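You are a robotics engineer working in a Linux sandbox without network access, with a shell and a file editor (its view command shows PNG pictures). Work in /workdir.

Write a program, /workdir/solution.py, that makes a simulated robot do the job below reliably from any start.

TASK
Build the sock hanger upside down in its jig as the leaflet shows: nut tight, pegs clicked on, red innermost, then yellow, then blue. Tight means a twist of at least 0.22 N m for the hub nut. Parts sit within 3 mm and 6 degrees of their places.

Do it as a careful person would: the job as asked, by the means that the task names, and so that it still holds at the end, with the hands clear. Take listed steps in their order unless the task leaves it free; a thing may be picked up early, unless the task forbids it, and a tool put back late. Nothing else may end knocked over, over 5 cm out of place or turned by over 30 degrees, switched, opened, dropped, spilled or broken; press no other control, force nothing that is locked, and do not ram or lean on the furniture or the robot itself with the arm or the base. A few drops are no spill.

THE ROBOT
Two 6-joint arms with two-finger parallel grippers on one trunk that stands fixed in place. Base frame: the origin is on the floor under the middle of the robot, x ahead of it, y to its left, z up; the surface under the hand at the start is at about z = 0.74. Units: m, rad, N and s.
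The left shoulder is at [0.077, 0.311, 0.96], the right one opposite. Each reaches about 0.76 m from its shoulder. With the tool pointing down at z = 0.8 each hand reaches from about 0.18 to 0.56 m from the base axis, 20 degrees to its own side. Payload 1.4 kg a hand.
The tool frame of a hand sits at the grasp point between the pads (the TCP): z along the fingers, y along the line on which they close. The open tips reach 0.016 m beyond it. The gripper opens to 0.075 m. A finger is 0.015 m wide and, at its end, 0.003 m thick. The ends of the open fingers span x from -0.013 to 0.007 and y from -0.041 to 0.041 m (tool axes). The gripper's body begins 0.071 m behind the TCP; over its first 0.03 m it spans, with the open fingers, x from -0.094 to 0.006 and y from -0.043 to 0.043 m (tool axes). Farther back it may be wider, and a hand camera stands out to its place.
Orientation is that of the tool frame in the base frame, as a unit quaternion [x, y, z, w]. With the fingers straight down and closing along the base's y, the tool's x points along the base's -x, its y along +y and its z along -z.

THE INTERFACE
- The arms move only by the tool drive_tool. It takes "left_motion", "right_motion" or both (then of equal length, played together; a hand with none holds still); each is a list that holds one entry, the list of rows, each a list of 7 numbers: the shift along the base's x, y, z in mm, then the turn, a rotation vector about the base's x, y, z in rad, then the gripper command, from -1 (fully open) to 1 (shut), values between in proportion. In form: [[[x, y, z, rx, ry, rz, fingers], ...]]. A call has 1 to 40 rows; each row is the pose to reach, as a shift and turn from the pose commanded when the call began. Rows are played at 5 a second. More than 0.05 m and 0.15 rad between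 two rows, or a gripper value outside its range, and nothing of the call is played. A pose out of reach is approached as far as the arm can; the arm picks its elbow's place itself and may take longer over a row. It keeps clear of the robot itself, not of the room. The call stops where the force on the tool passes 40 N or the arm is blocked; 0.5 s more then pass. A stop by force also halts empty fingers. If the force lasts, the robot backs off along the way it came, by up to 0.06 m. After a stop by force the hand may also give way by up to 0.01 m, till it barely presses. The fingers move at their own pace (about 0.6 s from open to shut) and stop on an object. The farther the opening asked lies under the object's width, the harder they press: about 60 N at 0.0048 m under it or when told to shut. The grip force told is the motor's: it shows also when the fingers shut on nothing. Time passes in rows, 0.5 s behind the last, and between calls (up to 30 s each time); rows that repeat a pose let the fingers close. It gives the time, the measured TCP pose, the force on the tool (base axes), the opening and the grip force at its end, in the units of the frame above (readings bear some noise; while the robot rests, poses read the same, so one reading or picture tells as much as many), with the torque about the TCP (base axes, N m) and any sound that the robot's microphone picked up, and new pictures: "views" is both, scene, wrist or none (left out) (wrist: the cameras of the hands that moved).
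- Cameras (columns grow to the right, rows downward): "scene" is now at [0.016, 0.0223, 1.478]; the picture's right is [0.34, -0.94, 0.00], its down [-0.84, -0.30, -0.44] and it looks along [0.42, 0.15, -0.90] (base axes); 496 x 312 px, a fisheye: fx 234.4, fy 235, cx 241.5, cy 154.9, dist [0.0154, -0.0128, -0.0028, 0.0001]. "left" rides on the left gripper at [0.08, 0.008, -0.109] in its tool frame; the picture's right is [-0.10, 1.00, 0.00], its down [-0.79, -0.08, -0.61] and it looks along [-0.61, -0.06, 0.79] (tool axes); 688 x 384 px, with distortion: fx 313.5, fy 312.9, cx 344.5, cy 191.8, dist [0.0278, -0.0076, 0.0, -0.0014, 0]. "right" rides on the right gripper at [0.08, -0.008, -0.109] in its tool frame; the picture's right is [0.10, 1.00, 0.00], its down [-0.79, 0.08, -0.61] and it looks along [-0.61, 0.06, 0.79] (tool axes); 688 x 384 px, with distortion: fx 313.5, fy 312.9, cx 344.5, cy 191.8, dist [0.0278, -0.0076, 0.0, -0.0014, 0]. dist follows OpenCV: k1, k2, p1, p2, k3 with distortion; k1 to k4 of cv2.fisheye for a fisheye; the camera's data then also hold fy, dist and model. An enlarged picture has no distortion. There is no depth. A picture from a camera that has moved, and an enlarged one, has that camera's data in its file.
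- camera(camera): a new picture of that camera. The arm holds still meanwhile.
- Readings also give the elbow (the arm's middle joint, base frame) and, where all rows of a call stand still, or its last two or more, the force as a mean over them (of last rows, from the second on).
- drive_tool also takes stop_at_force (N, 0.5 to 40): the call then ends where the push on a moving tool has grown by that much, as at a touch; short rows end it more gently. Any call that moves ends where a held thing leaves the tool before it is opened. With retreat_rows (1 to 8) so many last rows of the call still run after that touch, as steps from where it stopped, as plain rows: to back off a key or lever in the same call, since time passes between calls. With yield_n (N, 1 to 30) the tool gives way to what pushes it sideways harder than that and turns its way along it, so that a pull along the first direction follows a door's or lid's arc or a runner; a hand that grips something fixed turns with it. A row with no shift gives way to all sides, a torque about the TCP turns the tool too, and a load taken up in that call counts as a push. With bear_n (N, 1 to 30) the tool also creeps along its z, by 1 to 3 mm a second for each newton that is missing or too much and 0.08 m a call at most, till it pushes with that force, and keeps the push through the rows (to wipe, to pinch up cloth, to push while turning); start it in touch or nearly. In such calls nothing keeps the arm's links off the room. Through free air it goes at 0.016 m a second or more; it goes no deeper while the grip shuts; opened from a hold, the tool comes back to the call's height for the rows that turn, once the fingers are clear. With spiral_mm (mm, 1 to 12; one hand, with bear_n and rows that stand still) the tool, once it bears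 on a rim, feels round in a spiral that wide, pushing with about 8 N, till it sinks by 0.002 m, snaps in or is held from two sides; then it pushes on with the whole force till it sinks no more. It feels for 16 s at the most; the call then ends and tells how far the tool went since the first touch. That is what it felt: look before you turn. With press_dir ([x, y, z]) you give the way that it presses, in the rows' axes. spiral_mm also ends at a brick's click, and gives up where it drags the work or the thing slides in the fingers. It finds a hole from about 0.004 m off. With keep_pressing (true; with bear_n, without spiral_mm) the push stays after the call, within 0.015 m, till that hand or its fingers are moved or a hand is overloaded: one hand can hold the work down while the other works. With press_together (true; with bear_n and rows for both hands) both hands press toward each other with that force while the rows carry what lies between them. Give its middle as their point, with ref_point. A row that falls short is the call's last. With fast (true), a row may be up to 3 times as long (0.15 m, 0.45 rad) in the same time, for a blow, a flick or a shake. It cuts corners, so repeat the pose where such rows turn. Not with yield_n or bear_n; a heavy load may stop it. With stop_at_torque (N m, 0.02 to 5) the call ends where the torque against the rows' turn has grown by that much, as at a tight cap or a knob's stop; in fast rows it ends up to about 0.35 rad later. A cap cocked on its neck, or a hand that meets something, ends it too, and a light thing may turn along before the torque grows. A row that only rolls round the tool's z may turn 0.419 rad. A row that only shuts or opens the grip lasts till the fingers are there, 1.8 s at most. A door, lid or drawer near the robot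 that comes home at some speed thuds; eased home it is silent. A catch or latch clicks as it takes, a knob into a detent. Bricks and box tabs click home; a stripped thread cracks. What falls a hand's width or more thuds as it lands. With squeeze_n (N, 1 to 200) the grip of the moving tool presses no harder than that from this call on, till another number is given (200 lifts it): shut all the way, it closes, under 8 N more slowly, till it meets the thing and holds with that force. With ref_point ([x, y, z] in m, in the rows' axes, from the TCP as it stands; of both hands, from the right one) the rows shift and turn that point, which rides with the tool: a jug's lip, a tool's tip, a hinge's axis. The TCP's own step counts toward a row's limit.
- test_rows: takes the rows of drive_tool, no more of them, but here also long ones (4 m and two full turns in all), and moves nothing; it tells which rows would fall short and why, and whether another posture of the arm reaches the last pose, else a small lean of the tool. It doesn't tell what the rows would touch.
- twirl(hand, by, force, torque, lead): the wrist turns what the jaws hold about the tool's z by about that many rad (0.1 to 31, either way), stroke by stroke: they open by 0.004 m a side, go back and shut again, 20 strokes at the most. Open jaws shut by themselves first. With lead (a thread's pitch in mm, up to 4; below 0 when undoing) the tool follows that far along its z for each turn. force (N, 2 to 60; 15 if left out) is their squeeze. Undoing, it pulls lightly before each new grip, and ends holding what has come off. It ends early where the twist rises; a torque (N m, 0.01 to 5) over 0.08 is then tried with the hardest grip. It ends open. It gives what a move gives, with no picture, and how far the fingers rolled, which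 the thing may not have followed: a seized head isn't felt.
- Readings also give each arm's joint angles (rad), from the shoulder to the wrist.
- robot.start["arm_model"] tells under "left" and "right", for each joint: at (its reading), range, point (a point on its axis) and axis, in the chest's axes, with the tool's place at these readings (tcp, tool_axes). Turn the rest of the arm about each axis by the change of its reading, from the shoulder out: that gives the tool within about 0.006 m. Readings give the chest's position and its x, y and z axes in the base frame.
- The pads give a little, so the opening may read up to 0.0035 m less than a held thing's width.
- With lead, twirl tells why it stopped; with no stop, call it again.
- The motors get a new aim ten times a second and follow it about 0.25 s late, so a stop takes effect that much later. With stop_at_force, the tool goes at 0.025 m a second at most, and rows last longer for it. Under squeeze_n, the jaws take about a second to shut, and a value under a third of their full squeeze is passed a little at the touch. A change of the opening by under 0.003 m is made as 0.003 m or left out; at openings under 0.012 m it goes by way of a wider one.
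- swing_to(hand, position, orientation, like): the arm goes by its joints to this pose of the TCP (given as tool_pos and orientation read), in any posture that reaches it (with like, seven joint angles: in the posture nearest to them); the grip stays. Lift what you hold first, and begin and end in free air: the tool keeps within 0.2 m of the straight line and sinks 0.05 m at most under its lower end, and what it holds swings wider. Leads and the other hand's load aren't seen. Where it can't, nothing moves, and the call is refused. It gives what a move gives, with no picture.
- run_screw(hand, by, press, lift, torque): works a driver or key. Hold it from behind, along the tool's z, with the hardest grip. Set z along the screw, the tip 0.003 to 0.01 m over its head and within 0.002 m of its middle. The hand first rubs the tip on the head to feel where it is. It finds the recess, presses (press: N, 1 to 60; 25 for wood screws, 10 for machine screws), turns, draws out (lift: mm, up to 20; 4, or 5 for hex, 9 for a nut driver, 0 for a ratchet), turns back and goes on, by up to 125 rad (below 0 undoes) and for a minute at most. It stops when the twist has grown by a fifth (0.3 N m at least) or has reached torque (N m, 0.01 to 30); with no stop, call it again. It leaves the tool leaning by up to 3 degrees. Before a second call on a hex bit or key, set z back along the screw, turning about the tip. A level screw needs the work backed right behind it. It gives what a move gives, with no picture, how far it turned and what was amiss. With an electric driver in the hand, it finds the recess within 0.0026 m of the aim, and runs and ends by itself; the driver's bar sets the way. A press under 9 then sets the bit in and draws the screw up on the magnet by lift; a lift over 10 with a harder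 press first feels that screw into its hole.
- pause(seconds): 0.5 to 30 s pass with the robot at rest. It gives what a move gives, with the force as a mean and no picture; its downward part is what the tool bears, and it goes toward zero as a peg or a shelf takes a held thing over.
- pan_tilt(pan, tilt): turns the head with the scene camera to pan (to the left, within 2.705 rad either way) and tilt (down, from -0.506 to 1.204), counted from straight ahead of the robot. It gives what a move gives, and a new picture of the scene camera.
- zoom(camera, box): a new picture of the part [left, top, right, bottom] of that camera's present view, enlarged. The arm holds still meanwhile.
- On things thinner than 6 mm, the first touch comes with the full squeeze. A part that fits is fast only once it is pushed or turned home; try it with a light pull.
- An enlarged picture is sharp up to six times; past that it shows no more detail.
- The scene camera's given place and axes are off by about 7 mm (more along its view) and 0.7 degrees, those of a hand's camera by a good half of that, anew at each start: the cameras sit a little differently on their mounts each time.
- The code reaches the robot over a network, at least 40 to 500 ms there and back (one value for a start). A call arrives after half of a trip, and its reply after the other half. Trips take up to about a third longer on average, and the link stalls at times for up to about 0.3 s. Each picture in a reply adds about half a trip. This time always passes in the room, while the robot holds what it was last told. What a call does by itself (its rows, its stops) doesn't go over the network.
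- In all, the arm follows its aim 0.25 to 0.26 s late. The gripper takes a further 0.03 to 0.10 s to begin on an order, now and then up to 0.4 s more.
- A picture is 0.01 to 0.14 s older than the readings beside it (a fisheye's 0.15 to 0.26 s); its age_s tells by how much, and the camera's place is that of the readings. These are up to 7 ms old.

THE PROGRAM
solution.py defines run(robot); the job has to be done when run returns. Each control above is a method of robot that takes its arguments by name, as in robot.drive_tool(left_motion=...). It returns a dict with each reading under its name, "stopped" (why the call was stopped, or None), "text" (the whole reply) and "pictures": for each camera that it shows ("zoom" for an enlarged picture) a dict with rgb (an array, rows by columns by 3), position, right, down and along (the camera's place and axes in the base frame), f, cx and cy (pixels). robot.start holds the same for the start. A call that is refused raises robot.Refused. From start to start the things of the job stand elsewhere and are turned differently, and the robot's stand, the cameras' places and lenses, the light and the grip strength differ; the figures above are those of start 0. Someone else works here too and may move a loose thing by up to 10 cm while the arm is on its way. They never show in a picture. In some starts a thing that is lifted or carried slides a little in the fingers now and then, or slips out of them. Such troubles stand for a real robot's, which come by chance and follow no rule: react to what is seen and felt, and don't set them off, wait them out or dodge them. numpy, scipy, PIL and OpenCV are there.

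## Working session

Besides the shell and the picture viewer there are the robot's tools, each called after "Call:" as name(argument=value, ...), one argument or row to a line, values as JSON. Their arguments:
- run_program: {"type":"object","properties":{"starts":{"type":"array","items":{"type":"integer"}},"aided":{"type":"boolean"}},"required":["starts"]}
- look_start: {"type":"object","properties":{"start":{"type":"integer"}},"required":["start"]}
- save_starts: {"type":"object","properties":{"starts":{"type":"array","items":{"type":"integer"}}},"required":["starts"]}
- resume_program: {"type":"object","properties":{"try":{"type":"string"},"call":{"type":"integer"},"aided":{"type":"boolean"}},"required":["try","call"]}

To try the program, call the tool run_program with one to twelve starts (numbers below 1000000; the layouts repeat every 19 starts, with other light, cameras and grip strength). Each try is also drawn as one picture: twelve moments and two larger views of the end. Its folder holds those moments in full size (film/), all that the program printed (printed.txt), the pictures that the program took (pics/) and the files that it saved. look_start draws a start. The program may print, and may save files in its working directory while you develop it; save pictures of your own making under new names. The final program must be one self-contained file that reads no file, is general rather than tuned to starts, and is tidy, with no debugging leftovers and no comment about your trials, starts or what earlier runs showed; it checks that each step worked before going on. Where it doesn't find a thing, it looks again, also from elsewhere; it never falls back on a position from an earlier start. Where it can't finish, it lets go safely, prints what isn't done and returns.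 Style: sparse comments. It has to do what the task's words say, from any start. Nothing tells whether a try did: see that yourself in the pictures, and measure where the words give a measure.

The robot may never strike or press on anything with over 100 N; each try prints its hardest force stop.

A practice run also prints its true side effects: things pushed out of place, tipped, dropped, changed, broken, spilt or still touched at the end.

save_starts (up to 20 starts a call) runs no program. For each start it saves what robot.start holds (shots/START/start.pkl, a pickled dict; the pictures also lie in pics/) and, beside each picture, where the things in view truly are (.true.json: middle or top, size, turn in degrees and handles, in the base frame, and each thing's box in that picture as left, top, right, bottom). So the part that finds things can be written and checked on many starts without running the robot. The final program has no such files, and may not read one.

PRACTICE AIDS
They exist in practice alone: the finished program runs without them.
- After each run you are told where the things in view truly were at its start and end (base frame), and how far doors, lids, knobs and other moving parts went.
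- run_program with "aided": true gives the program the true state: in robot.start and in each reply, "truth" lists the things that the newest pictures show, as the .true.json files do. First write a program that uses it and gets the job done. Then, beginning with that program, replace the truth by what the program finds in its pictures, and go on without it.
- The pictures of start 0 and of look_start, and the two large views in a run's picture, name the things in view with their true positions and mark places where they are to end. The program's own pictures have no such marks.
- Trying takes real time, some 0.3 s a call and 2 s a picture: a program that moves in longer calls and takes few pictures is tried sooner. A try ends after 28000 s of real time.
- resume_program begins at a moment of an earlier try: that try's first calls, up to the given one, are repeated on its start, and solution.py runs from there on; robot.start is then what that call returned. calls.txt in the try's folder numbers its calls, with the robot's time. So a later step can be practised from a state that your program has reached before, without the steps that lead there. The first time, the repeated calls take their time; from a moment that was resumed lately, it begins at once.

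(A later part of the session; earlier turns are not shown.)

Call:
run_program(
  starts=[95,96,97,98,99,100,101,108,109,110,112,113],
)

```text
start 95: the program ran to its end; ended at 1838 s after 748 calls; force stops 0; side effects: none; picture: runs/043_start95/film.png
truly, at the start (base frame, m): hanger hook middle [0.334, 0.129, 0.751], turned -25.0 degrees; hanger hub middle [0.534, -0.196, 0.747], turned -2.0 degrees; hanger arm middle [0.597, 0.262, 0.75], turned -72.0 degrees; hanger arm middle [0.449, -0.465, 0.75], turned 19.0 degrees; hanger arm middle [0.423, 0.373, 0.75], turned -12.0 degrees; hanger arm middle [0.475, -0.607, 0.75], turned 34.0 degrees; hub nut middle [0.318, -0.06, 0.75], turned 170.0 degrees; hanger peg middle [0.463, 0.227, 0.791], turned 4.0 degrees; hanger peg middle [0.56, -0.331, 0.791], turned -5.0 degrees; hanger peg middle [0.519, -0.284, 0.791], turned -5.0 degrees; hanger peg middle [0.469, 0.139, 0.791], turned 4.0 degrees; hanger peg middle [0.512, -0.371, 0.791], turned -5.0 degrees; hanger peg middle [0.421, 0.18, 0.791], turned 4.0 degrees; hanger peg middle [0.557, -0.375, 0.791], turned -5.0 degrees; hanger peg middle [0.424, 0.136, 0.791], turned 4.0 degrees; hanger peg middle [0.564, -0.287, 0.791], turned -5.0 degrees
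truly, at the end (base frame, m): hanger hub middle [0.484, -0.083, 0.83], turned -45.0 degrees; hanger arm middle [0.423, -0.149, 0.837], turned -132.0 degrees; hanger arm middle [0.417, -0.023, 0.837], turned 139.0 degrees; hanger arm middle [0.55, -0.143, 0.837], turned -42.0 degrees; hanger arm middle [0.545, -0.017, 0.837], turned 48.0 degrees; hub nut middle [0.483, -0.084, 0.849], turned -61.0 degrees; hanger peg middle [0.432, -0.036, 0.876], turned -41.0 degrees; hanger peg middle [0.398, -0.006, 0.876], turned 138.0 degrees; hanger peg middle [0.602, -0.19, 0.876], turned -42.0 degrees; hanger peg middle [0.531, -0.032, 0.876], turned 48.0 degrees; hanger peg middle [0.407, -0.168, 0.876], turned 48.0 degrees; hanger peg middle [0.364, 0.023, 0.876], turned -42.0 degrees; hanger peg middle [0.535, -0.13, 0.876], turned 138.0 degrees; hanger peg middle [0.569, -0.16, 0.876], turned -42.0 degrees; hanger peg middle [0.377, -0.202, 0.876], turned 48.0 degrees; hanger peg middle [0.437, -0.135, 0.876], turned -132.0 degrees
The sock hanger is built.

start 96: the program ran to its end; ended at 1489 s after 696 calls; force stops 0; side effects: none; picture: runs/043_start96/film.png
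truly, at the start (base frame, m): hanger hook middle [0.377, 0.252, 0.751], turned -27.0 degrees; hanger hub middle [0.39, -0.325, 0.747], turned -136.0 degrees; hanger arm middle [0.614, 0.409, 0.75], turned -27.0 degrees; hanger arm middle [0.473, -0.437, 0.75], turned -153.0 degrees; hanger arm middle [0.403, 0.532, 0.75], turned -68.0 degrees; hanger arm middle [0.309, -0.433, 0.75], turned 105.0 degrees; hub nut middle [0.3, -0.125, 0.75], turned -139.0 degrees; hanger peg middle [0.541, 0.271, 0.791], turned 33.0 degrees; hanger peg middle [0.524, -0.201, 0.791], turned -13.0 degrees; hanger peg middle [0.49, -0.148, 0.791], turned -13.0 degrees; hanger peg middle [0.589, 0.197, 0.791], turned 33.0 degrees; hanger peg middle [0.471, -0.234, 0.791], turned -13.0 degrees; hanger peg middle [0.528, 0.209, 0.791], turned 33.0 degrees; hanger peg middle [0.515, -0.244, 0.791], turned -13.0 degrees; hanger peg middle [0.552, 0.172, 0.791], turned 33.0 degrees; hanger peg middle [0.534, -0.158, 0.791], turned -13.0 degrees
truly, at the end (base frame, m): hanger hub middle [0.472, -0.009, 0.83], turned -135.0 degrees; hanger arm middle [0.533, 0.057, 0.837], turned 48.0 degrees; hanger arm middle [0.41, -0.073, 0.837], turned -133.0 degrees; hanger arm middle [0.407, 0.053, 0.837], turned 137.0 degrees; hanger arm middle [0.538, -0.07, 0.837], turned -42.0 degrees; hub nut middle [0.472, -0.008, 0.849], turned -95.0 degrees; hanger peg middle [0.424, -0.059, 0.876], turned 47.0 degrees; hanger peg middle [0.393, -0.092, 0.876], turned -133.0 degrees; hanger peg middle [0.356, 0.101, 0.876], turned -44.0 degrees; hanger peg middle [0.52, 0.043, 0.876], turned 48.0 degrees; hanger peg middle [0.557, -0.087, 0.876], turned -43.0 degrees; hanger peg middle [0.581, 0.11,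 0.876], turned 47.0 degrees; hanger peg middle [0.523, -0.057, 0.876], turned -42.0 degrees; hanger peg middle [0.389, 0.07, 0.876], turned -43.0 degrees; hanger peg middle [0.59, -0.118, 0.876], turned -42.0 degrees; hanger peg middle [0.422, 0.04, 0.876], turned -43.0 degrees
The sock hanger is built.

start 97: the program ran to its end; ended at 1314 s after 655 calls; force stops 0; side effects: none; picture: runs/043_start97/film.png
truly, at the start (base frame, m): hanger hook middle [0.21, 0.095, 0.751], turned -6.0 degrees; hanger hub middle [0.269, -0.081, 0.747], turned -6.0 degrees; hanger arm middle [0.452, 0.271, 0.75], turned -1.0 degrees; hanger arm middle [0.214, -0.301, 0.75], turned -80.0 degrees; hanger arm middle [0.307, 0.376, 0.75], turned -164.0 degrees; hanger arm middle [0.416, -0.609, 0.75], turned 97.0 degrees; hub nut middle [0.364, -0.234, 0.75], turned 120.0 degrees; hanger peg middle [0.442, 0.122, 0.791], turned -32.0 degrees; hanger peg middle [0.502, -0.303, 0.791], turned 3.0 degrees; hanger peg middle [0.455, -0.261, 0.791], turned 3.0 degrees; hanger peg middle [0.396, 0.047, 0.791], turned -32.0 degrees; hanger peg middle [0.46, -0.349, 0.791], turned 3.0 degrees; hanger peg middle [0.381, 0.109, 0.791], turned -32.0 degrees; hanger peg middle [0.505, -0.347, 0.791], turned 3.0 degrees; hanger peg middle [0.358, 0.071, 0.791], turned -32.0 degrees; hanger peg middle [0.5, -0.259, 0.791], turned 3.0 degrees
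truly, at the end (base frame, m): hanger hook middle [0.373, -0.065, 0.803], turned 135.0 degrees; hanger hub middle [0.372, -0.065, 0.83], turned -136.0 degrees; hanger arm middle [0.437, -0.003, 0.837], turned 44.0 degrees; hanger arm middle [0.308, -0.129, 0.837], turned -135.0 degrees; hanger arm middle [0.31, 0.0, 0.837], turned 134.0 degrees; hanger arm middle [0.416, -0.609, 0.75], turned 97.0 degrees; hub nut middle [0.364, -0.234, 0.75], turned 120.0 degrees; hanger peg middle [0.442, 0.122, 0.791], turned -32.0 degrees; hanger peg middle [0.502, -0.303, 0.791], turned 3.0 degrees; hanger peg middle [0.455, -0.261, 0.791], turned 3.0 degrees; hanger peg middle [0.396, 0.047, 0.791], turned -32.0 degrees; hanger peg middle [0.46, -0.349, 0.791], turned 3.0 degrees; hanger peg middle [0.381, 0.109, 0.791], turned -32.0 degrees; hanger peg middle [0.505, -0.347, 0.791], turned 3.0 degrees; hanger peg middle [0.358, 0.071, 0.791], turned -32.0 degrees; hanger peg middle [0.5, -0.259, 0.791], turned 3.0 degrees
Stopped because no arm was found. Not fitted: 1 x arm, 1 x nut, 4 x red peg, 4 x yellow peg, 4 x blue peg.

start 98: the program ran to its end; ended at 1827 s after 763 calls; force stops 0; side effects: none; picture: runs/043_start98/film.png
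truly, at the start (base frame, m): hanger hook middle [0.348, 0.203, 0.751], turned -9.0 degrees; hanger hub middle [0.336, -0.239, 0.747], turned 38.0 degrees; hanger arm middle [0.49, 0.363, 0.75], turned -22.0 degrees; hanger arm middle [0.385, -0.346, 0.75], turned -7.0 degrees; hanger arm middle [0.558, 0.481, 0.75], turned 158.0 degrees; hanger arm middle [0.508, -0.436, 0.75], turned -11.0 degrees; hub nut middle [0.452, -0.116, 0.75], turned -149.0 degrees; hanger peg middle [0.525, 0.262, 0.791], turned 2.0 degrees; hanger peg middle [0.507, -0.253, 0.791], turned -6.0 degrees; hanger peg middle [0.467, -0.204, 0.791], turned -6.0 degrees; hanger peg middle [0.529, 0.174, 0.791], turned 2.0 degrees; hanger peg middle [0.457, -0.292, 0.791], turned -6.0 degrees; hanger peg middle [0.482, 0.216, 0.791], turned 2.0 degrees; hanger peg middle [0.502, -0.297, 0.791], turned -6.0 degrees; hanger peg middle [0.484, 0.172, 0.791], turned 2.0 degrees; hanger peg middle [0.512, -0.209, 0.791], turned -6.0 degrees
truly, at the end (base frame, m): hanger hub middle [0.461, 0.016, 0.83], turned -51.0 degrees; hanger arm middle [0.521, -0.051, 0.837], turned -48.0 degrees; hanger arm middle [0.394, -0.043, 0.837], turned -138.0 degrees; hanger arm middle [0.402, 0.084, 0.837], turned 132.0 degrees; hanger arm middle [0.529, 0.076, 0.837], turned 42.0 degrees; hub nut middle [0.462, 0.016, 0.849], turned -133.0 degrees; hanger peg middle [0.409, -0.03, 0.876], turned 42.0 degrees; hanger peg middle [0.538, -0.07, 0.876], turned -47.0 degrees; hanger peg middle [0.569, -0.103, 0.876], turned -48.0 degrees; hanger peg middle [0.514, 0.062, 0.876], turned 42.0 degrees; hanger peg middle [0.375, -0.059, 0.876], turned 42.0 degrees; hanger peg middle [0.355, 0.136, 0.876], turned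 132.0 degrees; hanger peg middle [0.415, 0.069, 0.876], turned -48.0 degrees; hanger peg middle [0.548, 0.093, 0.876], turned 42.0 degrees; hanger peg middle [0.342, -0.089, 0.876], turned 41.0 degrees; hanger peg middle [0.508, -0.037, 0.876], turned -47.0 degrees
The sock hanger is built.

start 99: the program ran to its end; ended at 1577 s after 648 calls; force stops 0; side effects: none; picture: runs/043_start99/film.png
truly, at the start (base frame, m): hanger hook middle [0.315, 0.197, 0.751], turned -23.0 degrees; hanger hub middle [0.503, -0.111, 0.747], turned -146.0 degrees; hanger arm middle [0.335, 0.408, 0.75], turned 8.0 degrees; hanger arm middle [0.555, -0.416, 0.75], turned 2.0 degrees; hanger arm middle [0.384, 0.511, 0.75], turned 139.0 degrees; hanger arm middle [0.43, -0.361, 0.75], turned -13.0 degrees; hub nut middle [0.595, -0.494, 0.75], turned 14.0 degrees; hanger peg middle [0.516, 0.329, 0.791], turned -26.0 degrees; hanger peg middle [0.611, -0.244, 0.791], turned -7.0 degrees; hanger peg middle [0.572, -0.195, 0.791], turned -7.0 degrees; hanger peg middle [0.477, 0.25, 0.791], turned -26.0 degrees; hanger peg middle [0.562, -0.283, 0.791], turned -7.0 degrees; hanger peg middle [0.456, 0.309, 0.791], turned -26.0 degrees; hanger peg middle [0.606, -0.288, 0.791], turned -7.0 degrees; hanger peg middle [0.436, 0.27, 0.791], turned -26.0 degrees; hanger peg middle [0.616, -0.2, 0.791], turned -7.0 degrees
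truly, at the end (base frame, m): hanger hub middle [0.477, 0.008, 0.83], turned 137.0 degrees; hanger arm middle [0.418, -0.059, 0.837], turned -131.0 degrees; hanger arm middle [0.545, -0.051, 0.837], turned -40.0 degrees; hanger arm middle [0.409, 0.068, 0.837], turned 140.0 degrees; hanger arm middle [0.536, 0.076, 0.837], turned 50.0 degrees; hub nut middle [0.477, 0.009, 0.849], turned 123.0 degrees; hanger peg middle [0.523, 0.061, 0.876], turned -130.0 degrees; hanger peg middle [0.402, -0.078, 0.876], turned 49.0 degrees; hanger peg middle [0.599, -0.096, 0.876], turned -41.0 degrees; hanger peg middle [0.424, 0.055, 0.876], turned 140.0 degrees; hanger peg middle [0.565, -0.067, 0.876], turned -40.0 degrees; hanger peg middle [0.581, 0.13, 0.876], turned -130.0 degrees; hanger peg middle [0.431, -0.044, 0.876], turned 49.0 degrees; hanger peg middle [0.552, 0.096, 0.876], turned -130.0 degrees; hanger peg middle [0.372, -0.112, 0.876], turned 49.0 degrees; hanger peg middle [0.53, -0.038, 0.876], turned -40.0 degrees
The sock hanger is built.

start 100: the program ran to its end; ended at 1490 s after 649 calls; force stops 0; side effects: none; picture: runs/043_start100/film.png
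truly, at the start (base frame, m): hanger hook middle [0.251, 0.053, 0.751], turned -23.0 degrees; hanger hub middle [0.242, -0.15, 0.747], turned 69.0 degrees; hanger arm middle [0.38, 0.242, 0.75], turned -10.0 degrees; hanger arm middle [0.321, -0.391, 0.75], turned 102.0 degrees; hanger arm middle [0.411, 0.325, 0.75], turned 29.0 degrees; hanger arm middle [0.536, -0.56, 0.75], turned 13.0 degrees; hub nut middle [0.348, -0.564, 0.75], turned -25.0 degrees; hanger peg middle [0.412, 0.162, 0.791], turned 8.0 degrees; hanger peg middle [0.486, -0.408, 0.791], turned 3.0 degrees; hanger peg middle [0.439, -0.367, 0.791], turned 3.0 degrees; hanger peg middle [0.424, 0.075, 0.791], turned 8.0 degrees; hanger peg middle [0.444, -0.455, 0.791], turned 3.0 degrees; hanger peg middle [0.374, 0.112, 0.791], turned 8.0 degrees; hanger peg middle [0.489, -0.452, 0.791], turned 3.0 degrees; hanger peg middle [0.38, 0.069, 0.791], turned 8.0 degrees; hanger peg middle [0.484, -0.364, 0.791], turned 3.0 degrees
truly, at the end (base frame, m): hanger hook middle [0.403, -0.126, 0.803], turned 134.0 degrees; hanger hub middle [0.404, -0.126, 0.83], turned 133.0 degrees; hanger arm middle [0.339, -0.063, 0.837], turned 136.0 degrees; hanger arm middle [0.341, -0.19, 0.837], turned -134.0 degrees; hanger arm middle [0.467, -0.189, 0.837], turned -44.0 degrees; hanger arm middle [0.467, -0.063, 0.837], turned 46.0 degrees; hub nut middle [0.403, -0.126, 0.849], turned 126.0 degrees; hanger peg middle [0.453, -0.077, 0.876], turned 46.0 degrees; hanger peg middle [0.321, -0.045, 0.876], turned 136.0 degrees; hanger peg middle [0.518, -0.237, 0.876], turned 136.0 degrees; hanger peg middle [0.453, -0.175, 0.876], turned -45.0 degrees; hanger peg middle [0.324, -0.209, 0.876], turned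 46.0 degrees; hanger peg middle [0.517, -0.013, 0.876], turned 45.0 degrees; hanger peg middle [0.354, -0.076, 0.876], turned 136.0 degrees; hanger peg middle [0.486, -0.206, 0.876], turned -45.0 degrees; hanger peg middle [0.293, -0.241, 0.876], turned 46.0 degrees
The sock hanger is built.

start 101: the program ran to its end; ended at 1309 s after 613 calls; force stops 0; side effects: none; picture: runs/043_start101/film.png
truly, at the start (base frame, m): hanger hook middle [0.236, 0.1, 0.751], turned -2.0 degrees; hanger hub middle [0.301, -0.483, 0.747], turned -110.0 degrees; hanger arm middle [0.302, 0.331, 0.75], turned 157.0 degrees; hanger arm middle [0.48, -0.435, 0.75], turned -33.0 degrees; hanger arm middle [0.512, 0.329, 0.75], turned -167.0 degrees; hanger arm middle [0.278, -0.286, 0.75], turned 42.0 degrees; hub nut middle [0.25, -0.018, 0.75], turned 84.0 degrees; hanger peg middle [0.46, 0.242, 0.791], turned 0.0 degrees; hanger peg middle [0.453, -0.248, 0.791], turned 29.0 degrees; hanger peg middle [0.392, -0.232, 0.791], turned 29.0 degrees; hanger peg middle [0.461, 0.154, 0.791], turned 0.0 degrees; hanger peg middle [0.436, -0.308, 0.791], turned 29.0 degrees; hanger peg middle [0.415, 0.197, 0.791], turned 0.0 degrees; hanger peg middle [0.475, -0.286, 0.791], turned 29.0 degrees; hanger peg middle [0.416, 0.153, 0.791], turned 0.0 degrees; hanger peg middle [0.432, -0.21, 0.791], turned 29.0 degrees
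truly, at the end (base frame, m): hanger hook middle [0.399, -0.034, 0.803], turned 133.0 degrees; hanger hub middle [0.399, -0.034, 0.83], turned -47.0 degrees; hanger arm middle [0.336, 0.029, 0.837], turned 136.0 degrees; hanger arm middle [0.462, 0.029, 0.837], turned 46.0 degrees; hanger arm middle [0.335, -0.098, 0.837], turned -135.0 degrees; hanger arm middle [0.462, -0.098, 0.837], turned -44.0 degrees; hub nut middle [0.399, -0.034, 0.849], turned -178.0 degrees; hanger peg middle [0.35, 0.015, 0.876], turned -44.0 degrees; hanger peg middle [0.481, -0.115, 0.876], turned 135.0 degrees; hanger peg middle [0.286, -0.148, 0.876], turned -135.0 degrees; hanger peg middle [0.449, 0.015, 0.876], turned 46.0 degrees; hanger peg middle [0.318, -0.116, 0.876], turned 45.0 degrees; hanger peg middle [0.511, 0.079, 0.876], turned 46.0 degrees; hanger peg middle [0.448, -0.084, 0.876], turned 136.0 degrees; hanger peg middle [0.48, 0.047, 0.876], turned 46.0 degrees; hanger peg middle [0.513, -0.147, 0.876], turned 135.0 degrees
The sock hanger is built.

start 108: the program ran to its end; ended at 1490 s after 654 calls; force stops 0; side effects: none; picture: runs/043_start108/film.png
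truly, at the start (base frame, m): hanger hook middle [0.329, 0.06, 0.751], turned -4.0 degrees; hanger hub middle [0.323, -0.387, 0.747], turned -173.0 degrees; hanger arm middle [0.493, 0.255, 0.75], turned -19.0 degrees; hanger arm middle [0.214, -0.291, 0.75], turned -130.0 degrees; hanger arm middle [0.316, 0.278, 0.75], turned -141.0 degrees; hanger arm middle [0.358, -0.494, 0.75], turned -14.0 degrees; hub nut middle [0.218, -0.535, 0.75], turned -175.0 degrees; hanger peg middle [0.478, 0.174, 0.791], turned -2.0 degrees; hanger peg middle [0.374, -0.259, 0.791], turned -27.0 degrees; hanger peg middle [0.354, -0.2, 0.791], turned -27.0 degrees; hanger peg middle [0.474, 0.086, 0.791], turned -2.0 degrees; hanger peg middle [0.314, -0.278, 0.791], turned -27.0 degrees; hanger peg middle [0.431, 0.132, 0.791], turned -2.0 degrees; hanger peg middle [0.355, -0.299, 0.791], turned -27.0 degrees; hanger peg middle [0.429, 0.088, 0.791], turned -2.0 degrees; hanger peg middle [0.394, -0.22, 0.791], turned -27.0 degrees
truly, at the end (base frame, m): hanger hook middle [0.378, -0.094, 0.803], turned -53.0 degrees; hanger hub middle [0.378, -0.093, 0.83], turned -143.0 degrees; hanger arm middle [0.434, -0.163, 0.837], turned -51.0 degrees; hanger arm middle [0.308, -0.15, 0.837], turned -140.0 degrees; hanger arm middle [0.321, -0.023, 0.837], turned 130.0 degrees; hanger arm middle [0.448, -0.038, 0.837], turned 39.0 degrees; hub nut middle [0.378, -0.093, 0.849], turned -25.0 degrees; hanger peg middle [0.334, -0.039, 0.876], turned 130.0 degrees; hanger peg middle [0.289, -0.167, 0.876], turned -140.0 degrees; hanger peg middle [0.254, -0.196, 0.876], turned -140.0 degrees; hanger peg middle [0.433, -0.05, 0.876], turned 39.0 degrees; hanger peg middle [0.45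, -0.182, 0.876], turned -51.0 degrees; hanger peg middle [0.503, 0.006, 0.876], turned 38.0 degrees; hanger peg middle [0.421, -0.148, 0.876], turned -50.0 degrees; hanger peg middle [0.305, -0.004, 0.876], turned -51.0 degrees; hanger peg middle [0.479, -0.217, 0.876], turned -51.0 degrees
The sock hanger is built.

start 109: the program ran to its end; ended at 1380 s after 652 calls; force stops 0; side effects: none; picture: runs/043_start109/film.png
truly, at the start (base frame, m): hanger hook middle [0.343, 0.16, 0.751], turned 14.0 degrees; hanger hub middle [0.324, -0.206, 0.747], turned -15.0 degrees; hanger arm middle [0.349, 0.323, 0.75], turned -12.0 degrees; hanger arm middle [0.271, -0.013, 0.75], turned 104.0 degrees; hanger arm middle [0.333, 0.54, 0.75], turned 13.0 degrees; hanger arm middle [0.545, -0.451, 0.75], turned -174.0 degrees; hub nut middle [0.391, -0.418, 0.75], turned 102.0 degrees; hanger peg middle [0.463, 0.256, 0.791], turned 27.0 degrees; hanger peg middle [0.518, -0.205, 0.791], turned 20.0 degrees; hanger peg middle [0.461, -0.179, 0.791], turned 20.0 degrees; hanger peg middle [0.502, 0.177, 0.791], turned 27.0 degrees; hanger peg middle [0.491, -0.262, 0.791], turned 20.0 degrees; hanger peg middle [0.442, 0.196, 0.791], turned 27.0 degrees; hanger peg middle [0.533, -0.247, 0.791], turned 20.0 degrees; hanger peg middle [0.462, 0.157, 0.791], turned 27.0 degrees; hanger peg middle [0.504, -0.164, 0.791], turned 20.0 degrees
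truly, at the end (base frame, m): hanger hub middle [0.43, -0.002, 0.83], turned 45.0 degrees; hanger arm middle [0.491, 0.063, 0.837], turned 48.0 degrees; hanger arm middle [0.364, 0.058, 0.837], turned 138.0 degrees; hanger arm middle [0.497, -0.063, 0.837], turned -42.0 degrees; hanger arm middle [0.37, -0.07, 0.837], turned -131.0 degrees; hub nut middle [0.43, -0.002, 0.849], turned -125.0 degrees; hanger peg middle [0.383, -0.055, 0.876], turned 49.0 degrees; hanger peg middle [0.516, -0.08, 0.876], turned 138.0 degrees; hanger peg middle [0.55, -0.11, 0.876], turned -41.0 degrees; hanger peg middle [0.478, 0.049, 0.876], turned 48.0 degrees; hanger peg middle [0.345, 0.075, 0.876], turned 138.0 degrees; hanger peg middle [0.537, 0.114, 0.876], turned 48.0 degrees; hanger peg middle [0.482, -0.05, 0.876], turned 138.0 degrees; hanger peg middle [0.353, -0.089, 0.876], turned 49.0 degrees; hanger peg middle [0.323, -0.123, 0.876], turned -132.0 degrees; hanger peg middle [0.379, 0.045, 0.876], turned 138.0 degrees
The sock hanger is built.

start 110: the program ran to its end; ended at 1874 s after 773 calls; force stops 0; side effects: none; picture: runs/043_start110/film.png
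truly, at the start (base frame, m): hanger hook middle [0.42, 0.104, 0.751], turned 21.0 degrees; hanger hub middle [0.547, -0.227, 0.747], turned 79.0 degrees; hanger arm middle [0.495, 0.244, 0.75], turned 5.0 degrees; hanger arm middle [0.468, -0.485, 0.75], turned -179.0 degrees; hanger arm middle [0.454, 0.383, 0.75], turned -6.0 degrees; hanger arm middle [0.335, -0.498, 0.75], turned 104.0 degrees; hub nut middle [0.371, -0.324, 0.75], turned 75.0 degrees; hanger peg middle [0.631, 0.173, 0.791], turned -10.0 degrees; hanger peg middle [0.539, -0.367, 0.791], turned 3.0 degrees; hanger peg middle [0.492, -0.325, 0.791], turned 3.0 degrees; hanger peg middle [0.616, 0.086, 0.791], turned -10.0 degrees; hanger peg middle [0.497, -0.413, 0.791], turned 3.0 degrees; hanger peg middle [0.58, 0.137, 0.791], turned -10.0 degrees; hanger peg middle [0.542, -0.411, 0.791], turned 3.0 degrees; hanger peg middle [0.572, 0.094, 0.791], turned -10.0 degrees; hanger peg middle [0.537, -0.323, 0.791], turned 3.0 degrees
truly, at the end (base frame, m): hanger hub middle [0.51, -0.113, 0.83], turned 47.0 degrees; hanger arm middle [0.572, -0.049, 0.837], turned 46.0 degrees; hanger arm middle [0.447, -0.178, 0.837], turned -135.0 degrees; hanger arm middle [0.575, -0.175, 0.837], turned -44.0 degrees; hanger arm middle [0.446, -0.051, 0.837], turned 135.0 degrees; hub nut middle [0.51, -0.114, 0.849], turned -174.0 degrees; hanger peg middle [0.46, -0.065, 0.876], turned -45.0 degrees; hanger peg middle [0.593, -0.193, 0.876], turned 136.0 degrees; hanger peg middle [0.625, -0.224, 0.876], turned -45.0 degrees; hanger peg middle [0.561, -0.162, 0.876], turned -43.0 degrees; hanger peg middle [0.429, -0.196, 0.876], turned 45.0 degrees; hanger peg middle [0.396, -0.002, 0.876],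 turned -44.0 degrees; hanger peg middle [0.558, -0.063, 0.876], turned 46.0 degrees; hanger peg middle [0.589, -0.031, 0.876], turned 46.0 degrees; hanger peg middle [0.397, -0.228, 0.876], turned 46.0 degrees; hanger peg middle [0.461, -0.164, 0.876], turned 48.0 degrees
The sock hanger is built.

start 112: the program ran to its end; ended at 1292 s after 582 calls; force stops 0; side effects: none; picture: runs/043_start112/film.png
truly, at the start (base frame, m): hanger hook middle [0.262, 0.189, 0.751], turned 23.0 degrees; hanger hub middle [0.254, -0.075, 0.747], turned -94.0 degrees; hanger arm middle [0.439, 0.099, 0.75], turned 29.0 degrees; hanger arm middle [0.317, -0.33, 0.75], turned -15.0 degrees; hanger arm middle [0.268, 0.385, 0.75], turned 56.0 degrees; hanger arm middle [0.465, -0.448, 0.75], turned 121.0 degrees; hub nut middle [0.314, -0.48, 0.75], turned 73.0 degrees; hanger peg middle [0.469, 0.276, 0.791], turned -8.0 degrees; hanger peg middle [0.485, -0.273, 0.791], turned -5.0 degrees; hanger peg middle [0.444, -0.226, 0.791], turned -5.0 degrees; hanger peg middle [0.456, 0.189, 0.791], turned -8.0 degrees; hanger peg middle [0.436, -0.313, 0.791], turned -5.0 degrees; hanger peg middle [0.418, 0.239, 0.791], turned -8.0 degrees; hanger peg middle [0.481, -0.317, 0.791], turned -5.0 degrees; hanger peg middle [0.412, 0.195, 0.791], turned -8.0 degrees; hanger peg middle [0.488, -0.23, 0.791], turned -5.0 degrees
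truly, at the end (base frame, m): hanger hook middle [0.408, -0.039, 0.803], turned 136.0 degrees; hanger hub middle [0.408, -0.039, 0.83], turned 46.0 degrees; hanger arm middle [0.475, -0.098, 0.837], turned -41.0 degrees; hanger arm middle [0.341, 0.021, 0.837], turned 139.0 degrees; hanger arm middle [0.469, 0.028, 0.837], turned 48.0 degrees; hanger arm middle [0.348, -0.106, 0.837], turned -131.0 degrees; hub nut middle [0.408, -0.039, 0.849], turned -146.0 degrees; hanger peg middle [0.356, 0.008, 0.877], turned -41.0 degrees; hanger peg middle [0.494, -0.115, 0.876], turned 138.0 degrees; hanger peg middle [0.527, -0.145, 0.876], turned -42.0 degrees; hanger peg middle [0.455, 0.013, 0.876], turned 48.0 degrees; hanger peg middle [0.332, -0.125, 0.876], turned -131.0 degrees; hanger peg middle [0.515, 0.08, 0.876], turned 49.0 degrees; hanger peg middle [0.361, -0.091, 0.876], turned -131.0 degrees; hanger peg middle [0.485, 0.046, 0.876], turned 48.0 degrees; hanger peg middle [0.303, -0.159, 0.876], turned 49.0 degrees
The sock hanger is built.

start 113: the program ran to its end; ended at 2469 s after 1035 calls; force stops 0; side effects: none; picture: runs/043_start113/film.png
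truly, at the start (base frame, m): hanger hook middle [0.308, 0.202, 0.751], turned 18.0 degrees; hanger hub middle [0.488, -0.259, 0.747], turned 122.0 degrees; hanger arm middle [0.296, 0.299, 0.75], turned -178.0 degrees; hanger arm middle [0.54, 0.29, 0.75], turned -3.0 degrees; hanger arm middle [0.332, -0.368, 0.75], turned 159.0 degrees; hub nut middle [0.495, -0.394, 0.75], turned 145.0 degrees; hanger peg middle [0.499, 0.201, 0.791], turned -39.0 degrees; hanger peg middle [0.388, -0.24, 0.791], turned -14.0 degrees; hanger peg middle [0.355, -0.187, 0.791], turned -14.0 degrees; hanger peg middle [0.444, 0.133, 0.791], turned -39.0 degrees; hanger peg middle [0.333, -0.272, 0.791], turned -14.0 degrees; hanger peg middle [0.437, 0.196, 0.791], turned -39.0 degrees; hanger peg middle [0.377, -0.283, 0.791], turned -14.0 degrees; hanger peg middle [0.409, 0.162, 0.791], turned -39.0 degrees; hanger peg middle [0.398, -0.198, 0.791], turned -14.0 degrees; hanger peg middle [0.344, -0.23, 0.791], turned -14.0 degrees
truly, at the end (base frame, m): hanger hook middle [0.385, -0.065, 0.803], turned 126.0 degrees; hanger hub middle [0.385, -0.065, 0.83], turned -54.0 degrees; hanger arm middle [0.329, 0.005, 0.837], turned 129.0 degrees; hanger arm middle [0.44, -0.136, 0.837], turned -52.0 degrees; hanger arm middle [0.456, -0.011, 0.837], turned 38.0 degrees; hanger arm middle [0.315, -0.121, 0.837], turned -141.0 degrees; hub nut middle [0.385, -0.066, 0.849], turned -2.0 degrees; hanger peg middle [0.441, -0.023, 0.876], turned -142.0 degrees; hanger peg middle [0.295, -0.137, 0.876], turned 39.0 degrees; hanger peg middle [0.484, -0.191, 0.876], turned -52.0 degrees; hanger peg middle [0.342, -0.01, 0.876], turned 130.0 degrees; hanger peg middle [0.456, -0.156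, 0.876], turned -51.0 degrees; hanger peg middle [0.511, 0.032, 0.876], turned -142.0 degrees; hanger peg middle [0.428, -0.121, 0.876], turned -52.0 degrees; hanger peg middle [0.476, 0.005, 0.876], turned -142.0 degrees; hanger peg middle [0.26, -0.166, 0.876], turned -141.0 degrees
The sock hanger is built.
```

```bash
cd /workdir; for d in runs/043_start*; do echo $d $(grep -E ' ARM ' $d/log.txt | awk '{printf "%s/%s ",$3,$4}'); grep -E 'TROUBLE' $d/log.txt | cut -c1-100 | head -8; done; grep -E 'MOUNT|DETOUR|TROUBLE|LOCATED|sighting|SAVED' runs/043_start97/log.txt | cut -c1-150 | head -70; ls runs/043_start97/*.jpg
```

```text
runs/043_start100 0.7/0.61 0.5/0.43 0.75/0.41 0.74/0.48
runs/043_start101 0.58/0.44 0.65/0.46 0.7/0.52 0.75/0.5
runs/043_start108 0.65/0.48 0.72/0.61 0.72/0.5 0.72/0.4
[138/40] TROUBLE Lost the arm is not where it was
runs/043_start109 0.64/0.44 0.74/0.59 0.73/0.49 0.75/0.49
[114/29] TROUBLE Lost the arm slipped out of the fingers
runs/043_start110 0.73/0.52 0.75/0.48 0.7/0.6 0.54/0.39
[172/48] TROUBLE Lost the arm is not where it was
runs/043_start112 0.57/0.39 0.71/0.59 0.72/0.51 0.75/0.42
runs/043_start113 0.7/0.44 0.58/0.45 0.73/0.48 0.72/0.55
[316/106] TROUBLE Lost the arm lies where it cannot be taken
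[450/160] TROUBLE Lost the arm lies where it cannot be taken
[494/178] TROUBLE Lost the arm is not where it was
[540/197] TROUBLE Lost the arm is not where it was
runs/043_start95 0.58/0.4 0.74/0.48 0.7/0.62 0.76/0.5
[175/51] TROUBLE Trouble the arm has slid too far in the fingers
[672/155] TROUBLE Trouble the blue peg has slid too far in the fingers
runs/043_start96 0.62/0.48 0.7/0.5 0.64/0.53 0.73/0.46
runs/043_start97
runs/043_start98 0.65/0.46 0.63/0.54 0.76/0.45 0.56/0.37
[113/32] TROUBLE Trouble the arm has slid too far in the fingers
[132/36] TROUBLE Lost the arm is not where it was
[184/48] TROUBLE Trouble the arm has slid too far in the fingers
runs/043_start99 0.73/0.65 0.61/0.42 0.74/0.53 0.75/0.43
[49/10]   sighting arm [193.81  84.61 756.15] 1
[53/12]   sighting arm [193.81  84.61 756.15] 1
[53/12]   LOCATED arm 0.38 [175.73 143.01 820.1 ] up [0.98 0.01 0.22] rest False [0.38 0.32 0.31 0.3  0.3  0.26 0.26 0.25]
[60/14]   sighting arm [ 170. -420.  740.] 0
[65/16]   sighting arm [ 170. -420.  740.] 0
[69/18]   sighting arm [ 170. -140.  740.] 2
[73/20]   sighting arm [ 242.02 -122.14  746.86] 1
[77/22]   sighting arm [ 242.02 -122.14  746.86] 2
[77/22]   LOCATED arm 0.16 [284.49 -43.4  789.38] up [-0.54 -0.31  0.79] rest False [0.16 0.11 0.11 0.1  0.1  0.08 0.08 0.07]
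[81/24]   sighting arm [ 170. -140.  740.] 0
[89/26]   sighting arm [170. 140. 740.] 0
[93/28]   sighting arm [170. 140. 740.] 1
[97/30]   sighting arm [260.25   7.43 746.47] 0
[101/32]   sighting arm [260.25   7.43 746.47] 1
[105/34]   sighting arm [260.25   7.43 746.47] 1
[105/34]   LOCATED arm 0.12 [210.   -13.29 970.84] up [ 0.94 -0.07 -0.32] rest False [0.18 0.16 0.15 0.14 0.14 0.14 0.13 0.13]
[109/36]   sighting arm [170. 420. 740.] 1
[113/38]   sighting arm [307.53 379.09 758.69] 0
[117/40]   sighting arm [307.53 379.09 758.69] 0
[122/42]   sighting arm [307.53 379.09 758.69] 2
[126/44]   sighting arm [307.53 379.09 758.69] 0
[130/46]   sighting arm [170. 420. 740.] 3
[134/48]   sighting arm [172.31 470.07 746.8 ] 1
[139/50]   sighting arm [172.31 470.07 746.8 ] 0
[144/52]   sighting arm [172.31 470.07 746.8 ] 1
[144/52]   LOCATED arm -0.09 [110.18 502.35 845.45] up [ 0.02 -0.03  1.  ] rest False [-0.07 -0.07 -0.09 -0.09 -0.1  -0.11 -0.12 -0.12]
[150/54]   sighting arm [ 480. -420.  740.] 0
[154/56]   sighting arm [ 480. -420.  740.] 0
[158/58]   sighting arm [ 480. -140.  740.] 0
[163/60]   sighting arm [ 480. -140.  740.] 2
[170/62]   sighting arm [473.99  35.98 757.75] 0
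[174/64]   sighting arm [473.99  35.98 757.75] 0
[178/66]   sighting arm [473.99  35.98 757.75] 0
[184/68]   sighting arm [473.99  35.98 757.75] 0
[190/70]   sighting arm [480. 140. 740.] 0
[194/72]   sighting arm [480. 140. 740.] 2
[198/74]   sighting arm [519.8    4.64 748.19] 0
[202/76]   sighting arm [519.8    4.64 748.19] 0
[208/78]   sighting arm [519.8    4.64 748.19] 0
[212/80]   sighting arm [519.8    4.64 748.19] 0
[218/82]   sighting arm [480. 420. 740.] 0
[222/84]   sighting arm [480. 420. 740.] 0
[222/84] SAVED 222 call 222 sim 457.4 real 682 cpu 73
[222/84] MOUNT hook left from [225.88 111.53] to [386.9  -66.68] costs 2.2 2.0 at [ 3.04 -5.27 28.93] tilt 38
[254/93] SAVED 254 call 254 sim 510.9 real 784 cpu 78
[254/93] MOUNT hub right from [281.42 -80.91] to [386.36 -66.07] costs 2.3 0.1 at [-3.5   6.06 19.12] tilt 38
[284/102] SAVED 284 call 284 sim 567.1 real 883 cpu 81
[284/102] MOUNT arm left from [469.42 269.85] to [451.03  -4.63] costs 0.1 0.4 at [-39.7    0.    20.89] tilt 8
[312/110] SAVED 312 call 312 sim 614.8 real 974 cpu 85
[312/110] MOUNT arm left from [326.14 377.47] to [323.72  -1.2 ] costs 0.2 0.2 at [-36.3    0.    20.89] tilt 8
[338/118] SAVED 338 call 338 sim 654.9 real 1093 cpu 89
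[338/118] DETOUR arm right 4.6 [255.14 211.44 740.  ] lean 0.0 54 at [26.24  3.4  30.52] way [-0.09 -0.24 -0.97] 3.1
[357/123] SAVED 357 call 357 sim 722.3 real 1225 cpu 131
[357/123] MOUNT arm left from [255.14 211.44] to [ 320.86 -128.97] costs 0.3 0.5 at [-36.3    0.    20.89] tilt 8
[391/133] SAVED 391 call 391 sim 783.7 real 1326 cpu 136
[403/135]   sighting arm [194.89  58.04 745.01] 2
[410/137]   sighting arm [ 170. -420.  740.] 0
[415/139]   sighting arm [ 170. -420.  740.] 0
[419/141]   sighting arm [ 170. -140.  740.] 2
[423/143]   sighting arm [ 244.21 -106.5   747.44] 0
[429/145]   sighting arm [ 244.21 -106.5   747.44] 0
[433/147]   sighting arm [ 244.21 -106.5   747.44] 0
[437/149]   sighting arm [ 244.21 -106.5   747.44] 0
[444/151]   sighting arm [ 170. -140.  740.] 1
[451/153]   sighting arm [246.22  80.52 746.42] 1
[455/155]   sighting arm [246.22  80.52 746.42] 1
[455/155]   LOCATED arm 0.09 [235.64 174.57 846.29] up [-0.44  0.11 -0.89] rest False [0.09 0.09 0.08 0.08 0.07 0.06 0.06 0.06]
[459/157]   sighting arm [170. 140. 740.] 0
[463/159]   sighting arm [170. 140. 740.] 1
[467/161]   sighting arm [252.87  36.57 747.71] 0
runs/043_start97/end.jpg
runs/043_start97/survey_397.jpg
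runs/043_start97/survey_43.jpg
```

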